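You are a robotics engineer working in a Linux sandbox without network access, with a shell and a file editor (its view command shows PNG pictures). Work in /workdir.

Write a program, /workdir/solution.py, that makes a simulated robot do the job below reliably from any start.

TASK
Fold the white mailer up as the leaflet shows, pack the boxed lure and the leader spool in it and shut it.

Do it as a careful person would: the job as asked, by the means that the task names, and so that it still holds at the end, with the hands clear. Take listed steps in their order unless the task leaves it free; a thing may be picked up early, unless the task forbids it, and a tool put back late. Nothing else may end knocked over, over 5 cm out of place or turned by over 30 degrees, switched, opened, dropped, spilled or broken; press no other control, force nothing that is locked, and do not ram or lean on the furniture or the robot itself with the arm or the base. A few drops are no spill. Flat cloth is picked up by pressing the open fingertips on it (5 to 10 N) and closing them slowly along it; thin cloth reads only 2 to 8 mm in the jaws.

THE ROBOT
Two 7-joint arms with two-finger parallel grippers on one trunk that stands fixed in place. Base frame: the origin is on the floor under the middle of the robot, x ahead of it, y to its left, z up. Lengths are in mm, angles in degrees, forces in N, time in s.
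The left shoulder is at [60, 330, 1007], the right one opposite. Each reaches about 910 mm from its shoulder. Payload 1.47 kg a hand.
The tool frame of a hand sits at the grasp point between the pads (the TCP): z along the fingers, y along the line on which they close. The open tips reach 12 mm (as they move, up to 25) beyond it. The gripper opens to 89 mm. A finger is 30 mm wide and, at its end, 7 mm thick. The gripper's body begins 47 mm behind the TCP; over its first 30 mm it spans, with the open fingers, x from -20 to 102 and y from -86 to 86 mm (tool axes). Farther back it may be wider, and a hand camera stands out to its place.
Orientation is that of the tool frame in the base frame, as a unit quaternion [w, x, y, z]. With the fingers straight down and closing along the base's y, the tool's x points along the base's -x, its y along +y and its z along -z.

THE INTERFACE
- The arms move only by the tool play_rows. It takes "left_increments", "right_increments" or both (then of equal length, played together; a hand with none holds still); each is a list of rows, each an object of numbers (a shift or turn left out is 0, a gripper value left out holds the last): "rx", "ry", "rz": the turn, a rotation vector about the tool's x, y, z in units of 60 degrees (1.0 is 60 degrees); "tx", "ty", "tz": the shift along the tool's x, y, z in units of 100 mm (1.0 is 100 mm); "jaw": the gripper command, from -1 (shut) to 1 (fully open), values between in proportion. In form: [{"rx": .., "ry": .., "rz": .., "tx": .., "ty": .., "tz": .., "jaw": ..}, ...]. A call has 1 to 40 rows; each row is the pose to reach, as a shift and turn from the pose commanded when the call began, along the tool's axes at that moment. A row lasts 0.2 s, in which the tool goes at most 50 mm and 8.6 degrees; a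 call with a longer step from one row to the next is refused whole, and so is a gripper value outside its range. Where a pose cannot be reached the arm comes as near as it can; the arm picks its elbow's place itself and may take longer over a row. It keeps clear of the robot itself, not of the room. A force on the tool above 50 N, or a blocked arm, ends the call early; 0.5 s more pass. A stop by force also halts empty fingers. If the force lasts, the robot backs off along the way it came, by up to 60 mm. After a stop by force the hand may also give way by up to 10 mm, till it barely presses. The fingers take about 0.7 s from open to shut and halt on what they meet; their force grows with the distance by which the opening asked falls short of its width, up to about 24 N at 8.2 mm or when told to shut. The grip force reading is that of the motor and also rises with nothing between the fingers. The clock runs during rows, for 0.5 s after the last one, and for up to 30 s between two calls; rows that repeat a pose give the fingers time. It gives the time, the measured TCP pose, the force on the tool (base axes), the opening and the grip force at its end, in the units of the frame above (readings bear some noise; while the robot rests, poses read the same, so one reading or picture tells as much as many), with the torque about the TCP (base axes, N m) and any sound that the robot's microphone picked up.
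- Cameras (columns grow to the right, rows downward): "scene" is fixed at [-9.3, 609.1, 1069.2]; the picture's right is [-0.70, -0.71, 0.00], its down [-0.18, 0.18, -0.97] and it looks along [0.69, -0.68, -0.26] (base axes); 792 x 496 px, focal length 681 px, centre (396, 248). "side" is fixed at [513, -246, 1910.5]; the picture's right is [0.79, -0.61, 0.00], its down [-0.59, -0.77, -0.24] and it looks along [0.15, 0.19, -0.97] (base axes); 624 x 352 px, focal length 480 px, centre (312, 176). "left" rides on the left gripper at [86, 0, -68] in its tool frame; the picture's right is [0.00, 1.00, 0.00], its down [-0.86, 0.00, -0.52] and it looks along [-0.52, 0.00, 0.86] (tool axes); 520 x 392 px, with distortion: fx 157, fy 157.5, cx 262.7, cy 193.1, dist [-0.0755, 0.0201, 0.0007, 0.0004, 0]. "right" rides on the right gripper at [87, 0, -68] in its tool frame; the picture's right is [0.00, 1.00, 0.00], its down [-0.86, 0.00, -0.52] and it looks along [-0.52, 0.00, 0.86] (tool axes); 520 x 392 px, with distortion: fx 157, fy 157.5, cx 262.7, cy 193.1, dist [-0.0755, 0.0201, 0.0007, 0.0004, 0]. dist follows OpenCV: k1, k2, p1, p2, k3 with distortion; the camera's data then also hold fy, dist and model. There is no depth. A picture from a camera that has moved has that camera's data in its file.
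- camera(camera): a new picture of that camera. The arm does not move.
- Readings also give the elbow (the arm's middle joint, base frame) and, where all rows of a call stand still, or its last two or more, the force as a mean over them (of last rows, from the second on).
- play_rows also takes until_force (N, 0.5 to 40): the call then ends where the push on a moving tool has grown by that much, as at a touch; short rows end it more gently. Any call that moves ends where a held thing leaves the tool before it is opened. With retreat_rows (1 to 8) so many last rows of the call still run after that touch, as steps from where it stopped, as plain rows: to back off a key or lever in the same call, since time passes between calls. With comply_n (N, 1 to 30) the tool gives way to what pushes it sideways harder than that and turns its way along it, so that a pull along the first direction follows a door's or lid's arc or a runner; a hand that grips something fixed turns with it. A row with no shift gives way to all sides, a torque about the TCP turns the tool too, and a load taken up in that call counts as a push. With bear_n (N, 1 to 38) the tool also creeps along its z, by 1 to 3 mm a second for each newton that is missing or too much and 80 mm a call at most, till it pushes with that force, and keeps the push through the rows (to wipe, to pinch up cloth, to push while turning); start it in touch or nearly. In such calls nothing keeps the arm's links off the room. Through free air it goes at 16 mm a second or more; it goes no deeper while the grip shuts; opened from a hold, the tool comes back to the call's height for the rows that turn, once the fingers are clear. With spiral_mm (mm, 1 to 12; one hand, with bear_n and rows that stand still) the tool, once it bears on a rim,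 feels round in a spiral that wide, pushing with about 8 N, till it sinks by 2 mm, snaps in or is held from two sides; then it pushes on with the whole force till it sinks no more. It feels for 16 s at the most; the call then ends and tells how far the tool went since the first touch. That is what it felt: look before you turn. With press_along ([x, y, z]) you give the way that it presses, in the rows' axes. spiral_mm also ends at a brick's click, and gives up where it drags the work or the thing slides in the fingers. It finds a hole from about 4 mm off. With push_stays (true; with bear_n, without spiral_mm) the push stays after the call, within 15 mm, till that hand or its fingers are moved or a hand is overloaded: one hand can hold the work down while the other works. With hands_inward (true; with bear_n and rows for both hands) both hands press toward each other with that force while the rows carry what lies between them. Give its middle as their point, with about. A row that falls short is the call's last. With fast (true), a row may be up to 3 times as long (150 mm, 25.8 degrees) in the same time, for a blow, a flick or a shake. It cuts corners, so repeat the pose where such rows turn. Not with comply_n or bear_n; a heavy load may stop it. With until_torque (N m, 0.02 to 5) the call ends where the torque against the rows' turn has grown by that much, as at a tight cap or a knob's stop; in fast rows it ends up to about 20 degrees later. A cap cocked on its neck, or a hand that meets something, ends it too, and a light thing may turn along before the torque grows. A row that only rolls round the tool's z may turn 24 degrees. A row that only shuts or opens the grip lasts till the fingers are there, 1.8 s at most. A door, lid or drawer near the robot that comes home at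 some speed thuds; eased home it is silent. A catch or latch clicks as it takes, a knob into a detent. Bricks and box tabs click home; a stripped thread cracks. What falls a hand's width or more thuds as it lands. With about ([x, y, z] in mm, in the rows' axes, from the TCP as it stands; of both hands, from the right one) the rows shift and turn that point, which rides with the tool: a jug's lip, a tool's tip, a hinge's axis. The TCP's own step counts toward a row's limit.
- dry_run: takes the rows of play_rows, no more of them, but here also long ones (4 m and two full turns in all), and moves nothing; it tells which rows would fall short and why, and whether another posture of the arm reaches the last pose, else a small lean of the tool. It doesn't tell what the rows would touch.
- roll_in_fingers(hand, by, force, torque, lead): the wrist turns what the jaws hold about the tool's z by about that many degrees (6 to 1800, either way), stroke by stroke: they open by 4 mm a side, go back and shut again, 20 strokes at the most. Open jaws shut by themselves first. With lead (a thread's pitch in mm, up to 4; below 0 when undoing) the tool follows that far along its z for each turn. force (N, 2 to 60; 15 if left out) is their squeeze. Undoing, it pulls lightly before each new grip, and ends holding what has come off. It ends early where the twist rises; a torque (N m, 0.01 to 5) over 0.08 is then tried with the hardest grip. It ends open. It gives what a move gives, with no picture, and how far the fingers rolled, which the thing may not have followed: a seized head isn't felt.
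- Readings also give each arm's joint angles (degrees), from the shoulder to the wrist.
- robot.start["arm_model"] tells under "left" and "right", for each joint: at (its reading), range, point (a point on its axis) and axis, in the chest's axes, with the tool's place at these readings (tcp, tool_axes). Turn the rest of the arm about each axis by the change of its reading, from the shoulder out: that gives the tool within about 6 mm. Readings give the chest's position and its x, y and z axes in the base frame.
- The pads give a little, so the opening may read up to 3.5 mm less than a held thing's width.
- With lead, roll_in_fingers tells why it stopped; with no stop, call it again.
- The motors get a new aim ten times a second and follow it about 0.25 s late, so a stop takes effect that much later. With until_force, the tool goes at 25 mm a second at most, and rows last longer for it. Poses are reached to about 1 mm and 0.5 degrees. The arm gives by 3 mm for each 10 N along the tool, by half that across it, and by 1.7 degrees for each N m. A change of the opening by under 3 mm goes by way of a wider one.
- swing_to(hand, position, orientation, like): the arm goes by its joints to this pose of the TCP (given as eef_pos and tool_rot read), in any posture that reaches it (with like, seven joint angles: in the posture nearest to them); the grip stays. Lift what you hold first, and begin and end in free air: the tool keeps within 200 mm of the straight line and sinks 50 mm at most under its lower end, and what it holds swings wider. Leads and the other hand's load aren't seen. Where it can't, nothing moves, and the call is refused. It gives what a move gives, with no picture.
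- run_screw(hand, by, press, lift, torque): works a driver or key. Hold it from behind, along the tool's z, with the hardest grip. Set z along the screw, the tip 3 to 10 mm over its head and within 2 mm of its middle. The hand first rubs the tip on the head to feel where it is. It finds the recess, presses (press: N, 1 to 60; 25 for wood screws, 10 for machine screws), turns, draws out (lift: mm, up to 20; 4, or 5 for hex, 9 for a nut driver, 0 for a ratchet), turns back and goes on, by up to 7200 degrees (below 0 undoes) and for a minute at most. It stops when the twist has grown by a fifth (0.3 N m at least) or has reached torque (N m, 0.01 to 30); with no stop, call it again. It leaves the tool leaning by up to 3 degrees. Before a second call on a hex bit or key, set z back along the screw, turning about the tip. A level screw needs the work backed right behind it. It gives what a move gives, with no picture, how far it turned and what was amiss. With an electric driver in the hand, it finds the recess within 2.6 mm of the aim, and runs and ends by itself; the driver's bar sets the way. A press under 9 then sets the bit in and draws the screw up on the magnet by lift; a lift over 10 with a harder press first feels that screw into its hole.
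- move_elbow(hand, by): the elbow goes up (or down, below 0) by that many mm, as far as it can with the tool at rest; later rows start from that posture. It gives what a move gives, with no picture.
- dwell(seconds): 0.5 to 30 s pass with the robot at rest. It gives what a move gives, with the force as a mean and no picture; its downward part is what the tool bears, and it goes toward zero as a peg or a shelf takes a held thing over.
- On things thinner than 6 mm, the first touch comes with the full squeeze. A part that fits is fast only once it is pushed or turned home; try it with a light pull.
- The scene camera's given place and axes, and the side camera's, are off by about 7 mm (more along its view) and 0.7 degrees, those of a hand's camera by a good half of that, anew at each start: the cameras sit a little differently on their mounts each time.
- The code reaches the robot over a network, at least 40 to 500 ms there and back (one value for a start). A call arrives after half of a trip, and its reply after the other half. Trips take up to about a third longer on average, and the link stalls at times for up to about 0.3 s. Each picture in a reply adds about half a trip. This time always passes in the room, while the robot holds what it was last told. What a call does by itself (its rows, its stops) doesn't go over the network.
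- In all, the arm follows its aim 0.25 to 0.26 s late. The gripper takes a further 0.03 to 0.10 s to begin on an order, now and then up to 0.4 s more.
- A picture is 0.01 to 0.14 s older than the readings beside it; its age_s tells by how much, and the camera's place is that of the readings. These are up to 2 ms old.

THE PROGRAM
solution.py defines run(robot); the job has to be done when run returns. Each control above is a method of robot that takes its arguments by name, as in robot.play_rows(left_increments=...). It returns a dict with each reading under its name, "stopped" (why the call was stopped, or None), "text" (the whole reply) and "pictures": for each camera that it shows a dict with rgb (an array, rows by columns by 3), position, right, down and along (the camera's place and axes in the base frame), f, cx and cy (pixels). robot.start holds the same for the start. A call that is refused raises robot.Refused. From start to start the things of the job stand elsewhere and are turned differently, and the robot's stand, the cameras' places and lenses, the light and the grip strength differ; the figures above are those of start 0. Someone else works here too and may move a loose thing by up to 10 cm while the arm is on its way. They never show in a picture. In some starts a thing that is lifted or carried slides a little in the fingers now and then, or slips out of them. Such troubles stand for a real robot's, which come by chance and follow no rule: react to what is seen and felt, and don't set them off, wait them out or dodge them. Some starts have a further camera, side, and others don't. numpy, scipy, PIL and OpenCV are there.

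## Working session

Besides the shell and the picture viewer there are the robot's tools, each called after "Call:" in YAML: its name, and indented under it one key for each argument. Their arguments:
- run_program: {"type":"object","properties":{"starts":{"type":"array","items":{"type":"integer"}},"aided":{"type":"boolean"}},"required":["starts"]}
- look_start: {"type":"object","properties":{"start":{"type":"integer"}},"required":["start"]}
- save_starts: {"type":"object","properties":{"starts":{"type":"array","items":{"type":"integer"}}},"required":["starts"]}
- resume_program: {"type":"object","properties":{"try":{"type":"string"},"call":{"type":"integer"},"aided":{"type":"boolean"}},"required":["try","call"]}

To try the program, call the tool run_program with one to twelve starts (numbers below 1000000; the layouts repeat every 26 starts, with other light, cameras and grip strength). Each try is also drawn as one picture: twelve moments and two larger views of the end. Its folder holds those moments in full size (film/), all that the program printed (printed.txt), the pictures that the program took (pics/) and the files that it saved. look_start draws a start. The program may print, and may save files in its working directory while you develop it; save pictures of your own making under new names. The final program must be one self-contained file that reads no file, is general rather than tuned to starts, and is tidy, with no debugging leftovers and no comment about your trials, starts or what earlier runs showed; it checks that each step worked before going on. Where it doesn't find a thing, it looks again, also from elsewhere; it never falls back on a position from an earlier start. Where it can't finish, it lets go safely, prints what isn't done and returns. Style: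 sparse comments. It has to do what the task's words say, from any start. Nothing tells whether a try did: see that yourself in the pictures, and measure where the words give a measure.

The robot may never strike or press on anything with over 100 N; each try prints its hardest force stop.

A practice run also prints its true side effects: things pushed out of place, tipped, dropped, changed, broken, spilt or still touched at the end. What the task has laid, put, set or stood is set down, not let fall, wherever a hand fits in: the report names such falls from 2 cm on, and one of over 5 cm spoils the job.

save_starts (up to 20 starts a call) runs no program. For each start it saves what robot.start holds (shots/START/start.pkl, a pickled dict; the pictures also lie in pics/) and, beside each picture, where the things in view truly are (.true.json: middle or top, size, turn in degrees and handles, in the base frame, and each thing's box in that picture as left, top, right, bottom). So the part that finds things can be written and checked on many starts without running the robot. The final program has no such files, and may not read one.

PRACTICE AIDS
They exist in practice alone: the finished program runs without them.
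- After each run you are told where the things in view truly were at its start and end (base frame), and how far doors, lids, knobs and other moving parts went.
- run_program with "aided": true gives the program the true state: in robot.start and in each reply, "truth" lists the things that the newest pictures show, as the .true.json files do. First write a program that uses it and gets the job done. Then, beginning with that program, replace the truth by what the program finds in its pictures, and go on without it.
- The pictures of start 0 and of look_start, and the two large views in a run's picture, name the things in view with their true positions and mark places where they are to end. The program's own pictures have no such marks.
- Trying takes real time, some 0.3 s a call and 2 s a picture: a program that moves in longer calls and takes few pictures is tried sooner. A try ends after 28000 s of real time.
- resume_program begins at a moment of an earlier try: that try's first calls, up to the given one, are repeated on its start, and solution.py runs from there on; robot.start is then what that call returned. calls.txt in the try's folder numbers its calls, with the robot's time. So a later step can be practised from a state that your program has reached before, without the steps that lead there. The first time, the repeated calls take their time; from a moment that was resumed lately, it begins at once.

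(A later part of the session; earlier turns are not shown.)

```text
truly, parts that move: white mailer tuck flap turns from 90 (shut) to 0 (open) degrees: -0 at the start, -0 to 0.4 on the way, 0.2 at the end; white mailer lid turns from 90 (shut) to 0 (open) degrees: -0 at the start, -3.6 to 11.3 on the way, 0.2 at the end; white mailer right lid wing turns from 90 (shut) to 0 (open) degrees: 0 at the start, 0 to 0.3 on the way, 0.2 at the end; white mailer left lid wing turns from 90 (shut) to 0 (open) degrees: 0 at the start, -0.8 to 7.5 on the way, -0.8 at the end; white mailer back wall turns from 90 (shut) to 0 (open) degrees: -0 at the start, -0.1 to 161.3 on the way, 91.2 at the end; white mailer right back ear turns from 90 (shut) to 0 (open) degrees: 0 at the start, -74.5 to 145.3 on the way, 89.5 at the end; white mailer left back ear turns from 90 (shut) to 0 (open) degrees: 0 at the start, -74.5 to 141.9 on the way, 87.8 at the end; white mailer right outer wall turns from 90 (shut) to 0 (open) degrees: -0 at the start, -0 to 90.4 on the way, 89.6 at the end
backing off: test
Stopped: the left outer will not stay folded. Not done: fold the left side, pack the boxed lure, pack the leader spool, shut the lid.

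start 266: the program ran to its end; ended at 891 s after 366 calls; force stops 0; side effects: none; picture: runs/063_start266/film.png
truly, at the start (base frame, mm): white mailer middle [580.0, 48.0, 741.0], turned -107.0 degrees; boxed lure middle [741.0, 325.0, 749.0], turned -150.0 degrees; white mailer inside top [583.0, 46.0, 743.0], turned -107.0 degrees; leader spool middle [647.0, -311.0, 748.0], turned 83.0 degrees; white mailer right inner wall middle [522.0, -135.0, 741.0], turned to 0.0 degrees (shut 90.0, open 0.0); white mailer right wall top middle [532.0, -103.0, 741.0], turned to 0.0 degrees (shut 90.0, open 0.0); white mailer right outer wall middle [542.0, -71.0, 741.0], turned to -0.0 degrees (shut 90.0, open 0.0); white mailer right front ear middle [461.0, -37.0, 741.0], turned to -0.0 degrees (shut 90.0, open 0.0); white mailer right back ear middle [629.0, -90.0, 741.0], turned to 0.0 degrees (shut 90.0, open 0.0); white mailer front wall middle [494.0, 74.0, 741.0], turned to 0.0 degrees (shut 90.0, open 0.0); white mailer right lid wing middle [718.0, -106.0, 741.0], turned to 0.0 degrees (shut 90.0, open 0.0); white mailer back wall middle [665.0, 21.0, 741.0], turned to -0.0 degrees (shut 90.0, open 0.0); white mailer lid middle [749.0, -6.0, 741.0], turned to -0.0 degrees (shut 90.0, open 0.0); white mailer left front ear middle [530.0, 185.0, 741.0], turned to -0.0 degrees (shut 90.0, open 0.0); white mailer left outer wall middle [617.0, 166.0, 741.0], turned to -0.0 degrees (shut 90.0, open 0.0); white mailer left back ear middle [698.0, 132.0, 741.0], turned to 0.0 degrees (shut 90.0, open 0.0)
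truly, at the end (base frame, mm): white mailer middle [545.0, 7.0, 741.0], turned -90.0 degrees; boxed lure middle [577.0, 7.0, 752.0], turned -93.0 degrees; white mailer inside top [549.0, 7.0, 743.0], turned -90.0 degrees; leader spool middle [519.0, 6.0, 751.0], turned 122.0 degrees; white mailer left wall top middle [546.0, 98.0, 803.0], turned to 80.4 degrees (shut 90.0, open 0.0); white mailer right wall top middle [544.0, -83.0, 803.0], turned to 80.4 degrees (shut 90.0, open 0.0); white mailer left outer wall middle [546.0, 101.0, 772.0], turned to 89.6 degrees (shut 90.0, open 0.0); white mailer right outer wall middle [544.0, -86.0, 772.0], turned to 89.6 degrees (shut 90.0, open 0.0); white mailer left lid wing middle [546.0, 85.0, 778.0], turned to 101.9 degrees (shut 90.0, open 0.0); white mailer left inner wall middle [546.0, 94.0, 774.0], turned to 98.9 degrees (shut 90.0, open 0.0); white mailer right lid wing middle [545.0, -70.0, 778.0], turned to 101.7 degrees (shut 90.0, open 0.0); white mailer right inner wall middle [544.0, -79.0, 774.0], turned to 98.8 degrees (shut 90.0, open 0.0); white mailer left front ear middle [513.0, 98.0, 771.0], turned to 89.5 degrees (shut 90.0, open 0.0); white mailer right front ear middle [511.0, -83.0, 771.0], turned to 89.5 degrees (shut 90.0, open 0.0); white mailer left back ear middle [578.0, 97.0, 770.0], turned to 89.5 degrees (shut 90.0, open 0.0); white mailer right back ear middle [576.0, -83.0, 770.0], turned to 89.5 degrees (shut 90.0, open 0.0)
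truly, parts that move: white mailer right inner wall turns from 90 (shut) to 0 (open) degrees: 0 at the start, -1.7 to 110 on the way, 98.8 at the end; white mailer right wall top turns from 90 (shut) to 0 (open) degrees: 0 at the start, -0.7 to 97.9 on the way, 80.4 at the end; white mailer right outer wall turns from 90 (shut) to 0 (open) degrees: -0 at the start, -0 to 90.6 on the way, 89.6 at the end; white mailer right front ear turns from 90 (shut) to 0 (open) degrees: -0 at the start, -18.4 to 149.8 on the way, 89.5 at the end; white mailer right back ear turns from 90 (shut) to 0 (open) degrees: 0 at the start, -74.1 to 146.1 on the way, 89.5 at the end; white mailer front wall turns from 90 (shut) to 0 (open) degrees: 0 at the start, 0 to 143.4 on the way, 89.1 at the end; white mailer right lid wing turns from 90 (shut) to 0 (open) degrees: 0 at the start, 0 to 172 on the way, 101.7 at the end; white mailer back wall turns from 90 (shut) to 0 (open) degrees: -0 at the start, -0 to 161.2 on the way, 91.3 at the end
The mailer is folded, packed and shut.

start 267: the program ran to its end; ended at 842 s after 330 calls; force stops 0; side effects: none; picture: runs/063_start267/film.png
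truly, at the start (base frame, mm): white mailer middle [570.0, 0.0, 741.0], turned -69.0 degrees; boxed lure middle [686.0, 269.0, 749.0], turned 107.0 degrees; white mailer inside top [573.0, 2.0, 743.0], turned -69.0 degrees; leader spool middle [769.0, -155.0, 748.0], turned -3.0 degrees; white mailer right front ear middle [529.0, -140.0, 741.0], turned to -0.0 degrees (shut 90.0, open 0.0); white mailer front wall middle [486.0, -32.0, 741.0], turned to 0.0 degrees (shut 90.0, open 0.0); white mailer right outer wall middle [614.0, -116.0, 741.0], turned to -0.0 degrees (shut 90.0, open 0.0); white mailer right wall top middle [626.0, -147.0, 741.0], turned to 0.0 degrees (shut 90.0, open 0.0); white mailer right inner wall middle [638.0, -178.0, 741.0], turned to 0.0 degrees (shut 90.0, open 0.0); white mailer left front ear middle [446.0, 77.0, 741.0], turned to -0.0 degrees (shut 90.0, open 0.0); white mailer right back ear middle [694.0, -77.0, 741.0], turned to 0.0 degrees (shut 90.0, open 0.0); white mailer back wall middle [653.0, 32.0, 741.0], turned to -0.0 degrees (shut 90.0, open 0.0); white mailer left outer wall middle [525.0, 116.0, 741.0], turned to -0.0 degrees (shut 90.0, open 0.0); white mailer left wall top middle [513.0, 148.0, 741.0], turned to 0.0 degrees (shut 90.0, open 0.0)
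truly, at the end (base frame, mm): white mailer middle [543.0, 9.0, 741.0], turned -90.0 degrees; boxed lure middle [575.0, 6.0, 752.0], turned 89.0 degrees; white mailer inside top [547.0, 9.0, 743.0], turned -90.0 degrees; leader spool middle [520.0, 9.0, 751.0], turned 37.0 degrees; white mailer right wall top middle [543.0, -81.0, 803.0], turned to 81.0 degrees (shut 90.0, open 0.0); white mailer left wall top middle [543.0, 100.0, 803.0], turned to 80.3 degrees (shut 90.0, open 0.0); white mailer right outer wall middle [543.0, -84.0, 772.0], turned to 89.6 degrees (shut 90.0, open 0.0); white mailer right lid wing middle [543.0, -68.0, 778.0], turned to 101.8 degrees (shut 90.0, open 0.0); white mailer left outer wall middle [543.0, 103.0, 772.0], turned to 89.6 degrees (shut 90.0, open 0.0); white mailer right inner wall middle [543.0, -77.0, 774.0], turned to 98.2 degrees (shut 90.0, open 0.0); white mailer left inner wall middle [543.0, 96.0, 774.0], turned to 99.0 degrees (shut 90.0, open 0.0); white mailer left lid wing middle [543.0, 86.0, 778.0], turned to 102.9 degrees (shut 90.0, open 0.0); white mailer right front ear middle [510.0, -81.0, 771.0], turned to 89.5 degrees (shut 90.0, open 0.0); white mailer right back ear middle [575.0, -81.0, 770.0], turned to 89.5 degrees (shut 90.0, open 0.0); white mailer left front ear middle [509.0, 100.0, 771.0], turned to 89.5 degrees (shut 90.0, open 0.0); white mailer left back ear middle [575.0, 100.0, 770.0], turned to 89.5 degrees (shut 90.0, open 0.0)
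truly, parts that move: white mailer right front ear turns from 90 (shut) to 0 (open) degrees: -0 at the start, -16.6 to 148.8 on the way, 89.5 at the end; white mailer front wall turns from 90 (shut) to 0 (open) degrees: 0 at the start, 0 to 142.7 on the way, 89.1 at the end; white mailer right outer wall turns from 90 (shut) to 0 (open) degrees: -0 at the start, -0 to 90.4 on the way, 89.6 at the end; white mailer right wall top turns from 90 (shut) to 0 (open) degrees: 0 at the start, -0.7 to 98.6 on the way, 81 at the end; white mailer right inner wall turns from 90 (shut) to 0 (open) degrees: 0 at the start, -0.1 to 109.9 on the way, 98.2 at the end; white mailer left front ear turns from 90 (shut) to 0 (open) degrees: -0 at the start, -16.6 to 148.1 on the way, 89.5 at the end; white mailer right back ear turns from 90 (shut) to 0 (open) degrees: 0 at the start, -75.1 to 144.5 on the way, 89.5 at the end; white mailer back wall turns from 90 (shut) to 0 (open) degrees: -0 at the start, -0 to 161.5 on the way, 91.3 at the end
The mailer is folded, packed and shut.

start 268: the program ran to its end; ended at 722 s after 261 calls; force stops 0; side effects: none; picture: runs/063_start268/film.png
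truly, at the start (base frame, mm): white mailer middle [631.0, -164.0, 741.0], turned 52.0 degrees; boxed lure middle [567.0, 186.0, 749.0], turned -83.0 degrees; white mailer inside top [628.0, -162.0, 743.0], turned 52.0 degrees; leader spool middle [848.0, -370.0, 748.0], turned 113.0 degrees; white mailer left inner wall middle [515.0, -315.0, 741.0], turned to 0.0 degrees (shut 90.0, open 0.0); white mailer left wall top middle [535.0, -289.0, 741.0], turned to 0.0 degrees (shut 90.0, open 0.0); white mailer left back ear middle [491.0, -202.0, 741.0], turned to 0.0 degrees (shut 90.0, open 0.0); white mailer left outer wall middle [556.0, -262.0, 741.0], turned to -0.0 degrees (shut 90.0, open 0.0); white mailer left lid wing middle [426.0, -138.0, 741.0], turned to 0.0 degrees (shut 90.0, open 0.0); white mailer left front ear middle [630.0, -310.0, 741.0], turned to -0.0 degrees (shut 90.0, open 0.0); white mailer tuck flap middle [424.0, -4.0, 741.0], turned to -0.0 degrees (shut 90.0, open 0.0); white mailer back wall middle [560.0, -109.0, 741.0], turned to -0.0 degrees (shut 90.0, open 0.0); white mailer lid middle [491.0, -56.0, 741.0], turned to -0.0 degrees (shut 90.0, open 0.0); white mailer right lid wing middle [554.0, 28.0, 741.0], turned to 0.0 degrees (shut 90.0, open 0.0); white mailer front wall middle [702.0, -219.0, 741.0], turned to 0.0 degrees (shut 90.0, open 0.0); white mailer right back ear middle [632.0, -18.0, 741.0], turned to 0.0 degrees (shut 90.0, open 0.0)
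truly, at the end (base frame, mm): white mailer middle [588.0, 9.0, 741.0], turned -90.0 degrees; boxed lure middle [568.0, 347.0, 749.0], turned -83.0 degrees; white mailer inside top [592.0, 9.0, 743.0], turned -90.0 degrees; leader spool middle [677.0, -377.0, 748.0], turned 113.0 degrees; white mailer left front ear middle [527.0, 126.0, 771.0], turned to -4.8 degrees (shut 90.0, open 0.0); white mailer right wall top middle [588.0, -81.0, 803.0], turned to 86.0 degrees (shut 90.0, open 0.0); white mailer left lid wing middle [657.0, 113.0, 861.0], turned to 0.3 degrees (shut 90.0, open 0.0); white mailer left inner wall middle [589.0, 200.0, 742.0], turned to -0.0 degrees (shut 90.0, open 0.0); white mailer right lid wing middle [656.0, -96.0, 861.0], turned to 0.2 degrees (shut 90.0, open 0.0); white mailer right front ear middle [555.0, -81.0, 771.0], turned to 89.5 degrees (shut 90.0, open 0.0); white mailer left wall top middle [589.0, 167.0, 742.0], turned to 0.0 degrees (shut 90.0, open 0.0); white mailer right outer wall middle [588.0, -84.0, 772.0], turned to 89.5 degrees (shut 90.0, open 0.0); white mailer right inner wall middle [588.0, -77.0, 773.0], turned to 93.3 degrees (shut 90.0, open 0.0); white mailer left outer wall middle [589.0, 133.0, 742.0], turned to 0.5 degrees (shut 90.0, open 0.0); white mailer right back ear middle [623.0, -81.0, 773.0], turned to 89.5 degrees (shut 90.0, open 0.0); white mailer tuck flap middle [662.0, 9.0, 944.0], turned to 0.2 degrees (shut 90.0, open 0.0)
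truly, parts that move: white mailer left inner wall turns from 90 (shut) to 0 (open) degrees: 0 at the start, 0 to 0 on the way, -0 at the end; white mailer left wall top turns from 90 (shut) to 0 (open) degrees: 0 at the start, 0 to 0.1 on the way, 0 at the end; white mailer left back ear turns from 90 (shut) to 0 (open) degrees: 0 at the start, -75.4 to 0.4 on the way, -39.2 at the end; white mailer left outer wall turns from 90 (shut) to 0 (open) degrees: -0 at the start, -0 to 1.5 on the way, 0.5 at the end; white mailer left lid wing turns from 90 (shut) to 0 (open) degrees: 0 at the start, 0 to 8.1 on the way, 0.3 at the end; white mailer left front ear turns from 90 (shut) to 0 (open) degrees: -0 at the start, -18 to 0.2 on the way, -4.8 at the end; white mailer tuck flap turns from 90 (shut) to 0 (open) degrees: -0 at the start, -0 to 0.3 on the way, 0.2 at the end; white mailer back wall turns from 90 (shut) to 0 (open) degrees: -0 at the start, -0 to 161.6 on the way, 85.5 at the end
Stopped: the right outer will not stay folded. Not done: fold the right side, fold the left side, pack the boxed lure, pack the leader spool, shut the lid.

start 269: the program ran to its end; ended at 618 s after 256 calls; force stops 3, the hardest at 54 N; side effects: none; picture: runs/063_start269/film.png
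truly, at the start (base frame, mm): white mailer middle [535.0, -35.0, 741.0], turned -82.0 degrees; boxed lure middle [816.0, 393.0, 749.0], turned 71.0 degrees; white mailer inside top [539.0, -34.0, 743.0], turned -82.0 degrees; leader spool middle [712.0, -311.0, 748.0], turned 57.0 degrees; white mailer right front ear middle [464.0, -162.0, 741.0], turned to -0.0 degrees (shut 90.0, open 0.0); white mailer right outer wall middle [553.0, -158.0, 741.0], turned to -0.0 degrees (shut 90.0, open 0.0); white mailer right wall top middle [558.0, -191.0, 741.0], turned to 0.0 degrees (shut 90.0, open 0.0); white mailer front wall middle [447.0, -47.0, 741.0], turned to 0.0 degrees (shut 90.0, open 0.0); white mailer right inner wall middle [562.0, -224.0, 741.0], turned to 0.0 degrees (shut 90.0, open 0.0); white mailer right back ear middle [639.0, -137.0, 741.0], turned to 0.0 degrees (shut 90.0, open 0.0); white mailer left front ear middle [432.0, 68.0, 741.0], turned to -0.0 degrees (shut 90.0, open 0.0); white mailer back wall middle [624.0, -22.0, 741.0], turned to -0.0 degrees (shut 90.0, open 0.0); white mailer left outer wall middle [518.0, 88.0, 741.0], turned to -0.0 degrees (shut 90.0, open 0.0); white mailer right lid wing middle [727.0, -113.0, 741.0], turned to 0.0 degrees (shut 90.0, open 0.0)
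truly, at the end (base frame, mm): white mailer middle [598.0, 1.0, 741.0], turned -93.0 degrees; boxed lure middle [680.0, 389.0, 749.0], turned 76.0 degrees; white mailer inside top [602.0, 1.0, 743.0], turned -93.0 degrees; leader spool middle [712.0, -311.0, 748.0], turned 57.0 degrees; white mailer left inner wall middle [603.0, 110.0, 814.0], turned to 63.2 degrees (shut 90.0, open 0.0); white mailer left wall top middle [604.0, 133.0, 792.0], turned to 28.4 degrees (shut 90.0, open 0.0); white mailer right lid wing middle [649.0, -106.0, 861.0], turned to 0.0 degrees (shut 90.0, open 0.0); white mailer left lid wing middle [659.0, 103.0, 861.0], turned to -1.2 degrees (shut 90.0, open 0.0); white mailer left front ear middle [569.0, 94.0, 771.0], turned to 87.0 degrees (shut 90.0, open 0.0); white mailer right wall top middle [594.0, -89.0, 803.0], turned to 81.1 degrees (shut 90.0, open 0.0); white mailer right front ear middle [561.0, -88.0, 771.0], turned to 89.5 degrees (shut 90.0, open 0.0); white mailer left outer wall middle [603.0, 114.0, 765.0], turned to 51.0 degrees (shut 90.0, open 0.0); white mailer right outer wall middle [594.0, -92.0, 772.0], turned to 89.6 degrees (shut 90.0, open 0.0); white mailer right inner wall middle [594.0, -85.0, 774.0], turned to 98.1 degrees (shut 90.0, open 0.0); white mailer left back ear middle [634.0, 90.0, 770.0], turned to 87.8 degrees (shut 90.0, open 0.0); white mailer right back ear middle [626.0, -90.0, 770.0], turned to 89.5 degrees (shut 90.0, open 0.0)
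truly, parts that move: white mailer right front ear turns from 90 (shut) to 0 (open) degrees: -0 at the start, -15.6 to 147.2 on the way, 89.5 at the end; white mailer right outer wall turns from 90 (shut) to 0 (open) degrees: -0 at the start, -0 to 90.4 on the way, 89.6 at the end; white mailer right wall top turns from 90 (shut) to 0 (open) degrees: 0 at the start, -0.8 to 97.1 on the way, 81.1 at the end; white mailer front wall turns from 90 (shut) to 0 (open) degrees: 0 at the start, 0 to 142.3 on the way, 90.2 at the end; white mailer right inner wall turns from 90 (shut) to 0 (open) degrees: 0 at the start, 0 to 102.9 on the way, 98.1 at the end; white mailer right back ear turns from 90 (shut) to 0 (open) degrees: 0 at the start, -75.4 to 144.1 on the way, 89.5 at the end; white mailer left front ear turns from 90 (shut) to 0 (open) degrees: -0 at the start, -15.6 to 147.8 on the way, 87 at the end; white mailer back wall turns from 90 (shut) to 0 (open) degrees: -0 at the start, -0 to 161.6 on the way, 91.2 at the end
backing off: stopped in row 3 (left hand): the force on the tool passed its limit at 52 N (the readings are from after the stop); the commanded pose is now the measured one
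backing off: stopped in row 29 (left hand): the force on the tool passed its limit at 54 N (the readings are from after the stop); the commanded pose is now the measured one
backing off: stopped in row 30 (left hand): the force on the tool passed its limit at 54 N (the readings are from after the stop); the commanded pose is now the measured one
Stopped: the left outer will not stay folded. Not done: fold the left side, pack the boxed lure, pack the leader spool, shut the lid.

start 270: the program ran to its end; ended at 618 s after 247 calls; force stops 1, the hardest at 51 N; side effects: none; picture: runs/063_start270/film.png
truly, at the start (base frame, mm): white mailer middle [557.0, 112.0, 741.0], turned -108.0 degrees; boxed lure middle [791.0, 502.0, 749.0], turned 161.0 degrees; white mailer inside top [560.0, 111.0, 743.0], turned -108.0 degrees; leader spool middle [790.0, -109.0, 748.0], turned 36.0 degrees; white mailer right inner wall middle [498.0, -70.0, 741.0], turned to 0.0 degrees (shut 90.0, open 0.0); white mailer right wall top middle [508.0, -38.0, 741.0], turned to 0.0 degrees (shut 90.0, open 0.0); white mailer right outer wall middle [518.0, -6.0, 741.0], turned to -0.0 degrees (shut 90.0, open 0.0); white mailer right front ear middle [437.0, 29.0, 741.0], turned to -0.0 degrees (shut 90.0, open 0.0); white mailer left front ear middle [509.0, 250.0, 741.0], turned to -0.0 degrees (shut 90.0, open 0.0); white mailer left inner wall middle [616.0, 294.0, 741.0], turned to 0.0 degrees (shut 90.0, open 0.0); white mailer left wall top middle [605.0, 262.0, 741.0], turned to 0.0 degrees (shut 90.0, open 0.0); white mailer right back ear middle [605.0, -25.0, 741.0], turned to 0.0 degrees (shut 90.0, open 0.0); white mailer left outer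 wall middle [595.0, 230.0, 741.0], turned to -0.0 degrees (shut 90.0, open 0.0); white mailer right lid wing middle [694.0, -42.0, 741.0], turned to 0.0 degrees (shut 90.0, open 0.0); white mailer front wall middle [472.0, 140.0, 741.0], turned to 0.0 degrees (shut 90.0, open 0.0); white mailer left back ear middle [676.0, 195.0, 741.0], turned to 0.0 degrees (shut 90.0, open 0.0)
truly, at the end (base frame, mm): white mailer middle [581.0, 13.0, 741.0], turned -91.0 degrees; boxed lure middle [729.0, 453.0, 749.0], turned 156.0 degrees; white mailer inside top [585.0, 13.0, 743.0], turned -91.0 degrees; leader spool middle [679.0, -282.0, 748.0], turned 36.0 degrees; white mailer left front ear middle [514.0, 130.0, 769.0], turned to -4.4 degrees (shut 90.0, open 0.0); white mailer left lid wing middle [641.0, 117.0, 861.0], turned to 0.3 degrees (shut 90.0, open 0.0); white mailer right lid wing middle [639.0, -92.0, 861.0], turned to 1.0 degrees (shut 90.0, open 0.0); white mailer left inner wall middle [583.0, 204.0, 742.0], turned to -0.0 degrees (shut 90.0, open 0.0); white mailer right wall top middle [579.0, -138.0, 753.0], turned to 120.3 degrees (shut 90.0, open 0.0); white mailer right front ear middle [539.0, -72.0, 776.0], turned to 100.5 degrees (shut 90.0, open 0.0); white mailer left wall top middle [582.0, 171.0, 742.0], turned to 0.0 degrees (shut 90.0, open 0.0); white mailer right inner wall middle [580.0, -107.0, 752.0], turned to 58.0 degrees (shut 90.0, open 0.0); white mailer right outer wall middle [579.0, -111.0, 746.0], turned to 8.1 degrees (shut 90.0, open 0.0); white mailer left outer wall middle [582.0, 137.0, 742.0], turned to 0.2 degrees (shut 90.0, open 0.0); white mailer tuck flap middle [641.0, 12.0, 944.0], turned to 0.0 degrees (shut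 90.0, open 0.0); white mailer right back ear middle [613.0, -72.0, 771.0], turned to 101.3 degrees (shut 90.0, open 0.0)
truly, parts that move: white mailer right inner wall turns from 90 (shut) to 0 (open) degrees: 0 at the start, -34.5 to 91.5 on the way, 58 at the end; white mailer right wall top turns from 90 (shut) to 0 (open) degrees: 0 at the start, -0.7 to 161.9 on the way, 120.3 at the end; white mailer right outer wall turns from 90 (shut) to 0 (open) degrees: -0 at the start, -0.9 to 90.4 on the way, 8.1 at the end; white mailer right front ear turns from 90 (shut) to 0 (open) degrees: -0 at the start, -17.9 to 151.8 on the way, 100.5 at the end; white mailer left front ear turns from 90 (shut) to 0 (open) degrees: -0 at the start, -17.9 to 0.1 on the way, -4.4 at the end; white mailer left inner wall turns from 90 (shut) to 0 (open) degrees: 0 at the start, 0 to 0 on the way, -0 at the end; white mailer left wall top turns from 90 (shut) to 0 (open) degrees: 0 at the start, 0 to 0.1 on the way, 0 at the end; white mailer right back ear turns from 90 (shut) to 0 (open) degrees: 0 at the start, -75.1 to 143.2 on the way, 101.3 at the end
backing off: test
backing off: stopped in row 31 (right hand): the force on the tool passed its limit at 51 N (the readings are from after the stop); the commanded pose is now the measured one
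Stopped: the right outer will not stay folded. Not done: fold the right side, fold the left side, pack the boxed lure, pack the leader spool, shut the lid.

start 271: the program ran to its end; ended at 677 s after 283 calls; force stops 3, the hardest at 54 N; side effects: none; picture: runs/063_start271/film.png
truly, at the start (base frame, mm): white mailer middle [568.0, -96.0, 741.0], turned -79.0 degrees; boxed lure middle [791.0, 186.0, 749.0], turned 18.0 degrees; white mailer inside top [572.0, -95.0, 743.0], turned -79.0 degrees; leader spool middle [750.0, -429.0, 748.0], turned 114.0 degrees
truly, at the end (base frame, mm): white mailer middle [596.0, 2.0, 741.0], turned -93.0 degrees; boxed lure middle [645.0, 349.0, 749.0], turned 10.0 degrees; white mailer inside top [600.0, 2.0, 743.0], turned -93.0 degrees; leader spool middle [681.0, -423.0, 748.0], turned 114.0 degrees; white mailer left inner wall middle [601.0, 110.0, 813.0], turned to 63.4 degrees (shut 90.0, open 0.0); white mailer left wall top middle [603.0, 134.0, 792.0], turned to 30.0 degrees (shut 90.0, open 0.0); white mailer right lid wing middle [646.0, -105.0, 861.0], turned to 0.0 degrees (shut 90.0, open 0.0); white mailer left lid wing middle [657.0, 103.0, 861.0], turned to -1.3 degrees (shut 90.0, open 0.0); white mailer left front ear middle [568.0, 95.0, 771.0], turned to 87.0 degrees (shut 90.0, open 0.0); white mailer right wall top middle [591.0, -88.0, 803.0], turned to 83.8 degrees (shut 90.0, open 0.0); white mailer right front ear middle [558.0, -86.0, 771.0], turned to 89.5 degrees (shut 90.0, open 0.0); white mailer left outer wall middle [602.0, 114.0, 765.0], turned to 51.0 degrees (shut 90.0, open 0.0); white mailer right outer wall middle [591.0, -92.0, 772.0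], turned to 89.6 degrees (shut 90.0, open 0.0); white mailer right inner wall middle [591.0, -84.0, 773.0], turned to 95.4 degrees (shut 90.0, open 0.0); white mailer left back ear middle [633.0, 91.0, 770.0], turned to 87.8 degrees (shut 90.0, open 0.0); white mailer right back ear middle [623.0, -90.0, 770.0], turned to 89.5 degrees (shut 90.0, open 0.0)
truly, parts that move: white mailer left inner wall turns from 90 (shut) to 0 (open) degrees: 0 at the start, -0.7 to 115.9 on the way, 63.4 at the end; white mailer left wall top turns from 90 (shut) to 0 (open) degrees: 0 at the start, -0.3 to 97.5 on the way, 30 at the end; white mailer left outer wall turns from 90 (shut) to 0 (open) degrees: -0 at the start, -0 to 90.4 on the way, 51 at the end; white mailer left front ear turns from 90 (shut) to 0 (open) degrees: -0 at the start, -14.7 to 145.3 on the way, 87 at the end; white mailer left back ear turns from 90 (shut) to 0 (open) degrees: 0 at the start, -75.4 to 143.1 on the way, 87.8 at the end; white mailer left lid wing turns from 90 (shut) to 0 (open) degrees: 0 at the start, -1.4 to 7.8 on the way, -1.3 at the end; white mailer front wall turns from 90 (shut) to 0 (open) degrees: 0 at the start, 0 to 142 on the way, 90.2 at the end; white mailer back wall turns from 90 (shut) to 0 (open) degrees: -0 at the start, -0 to 161.6 on the way, 91.3 at the end
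backing off: test
backing off: stopped in row 4 (left hand): the force on the tool passed its limit at 53 N (the readings are from after the stop); the commanded pose is now the measured one
backing off: stopped in row 29 (left hand): the force on the tool passed its limit at 54 N (the readings are from after the stop); the commanded pose is now the measured one
backing off: stopped in row 30 (left hand): the force on the tool passed its limit at 52 N (the readings are from after the stop); the commanded pose is now the measured one
Stopped: the left outer will not stay folded. Not done: fold the left side, pack the boxed lure, pack the leader spool, shut the lid.
```

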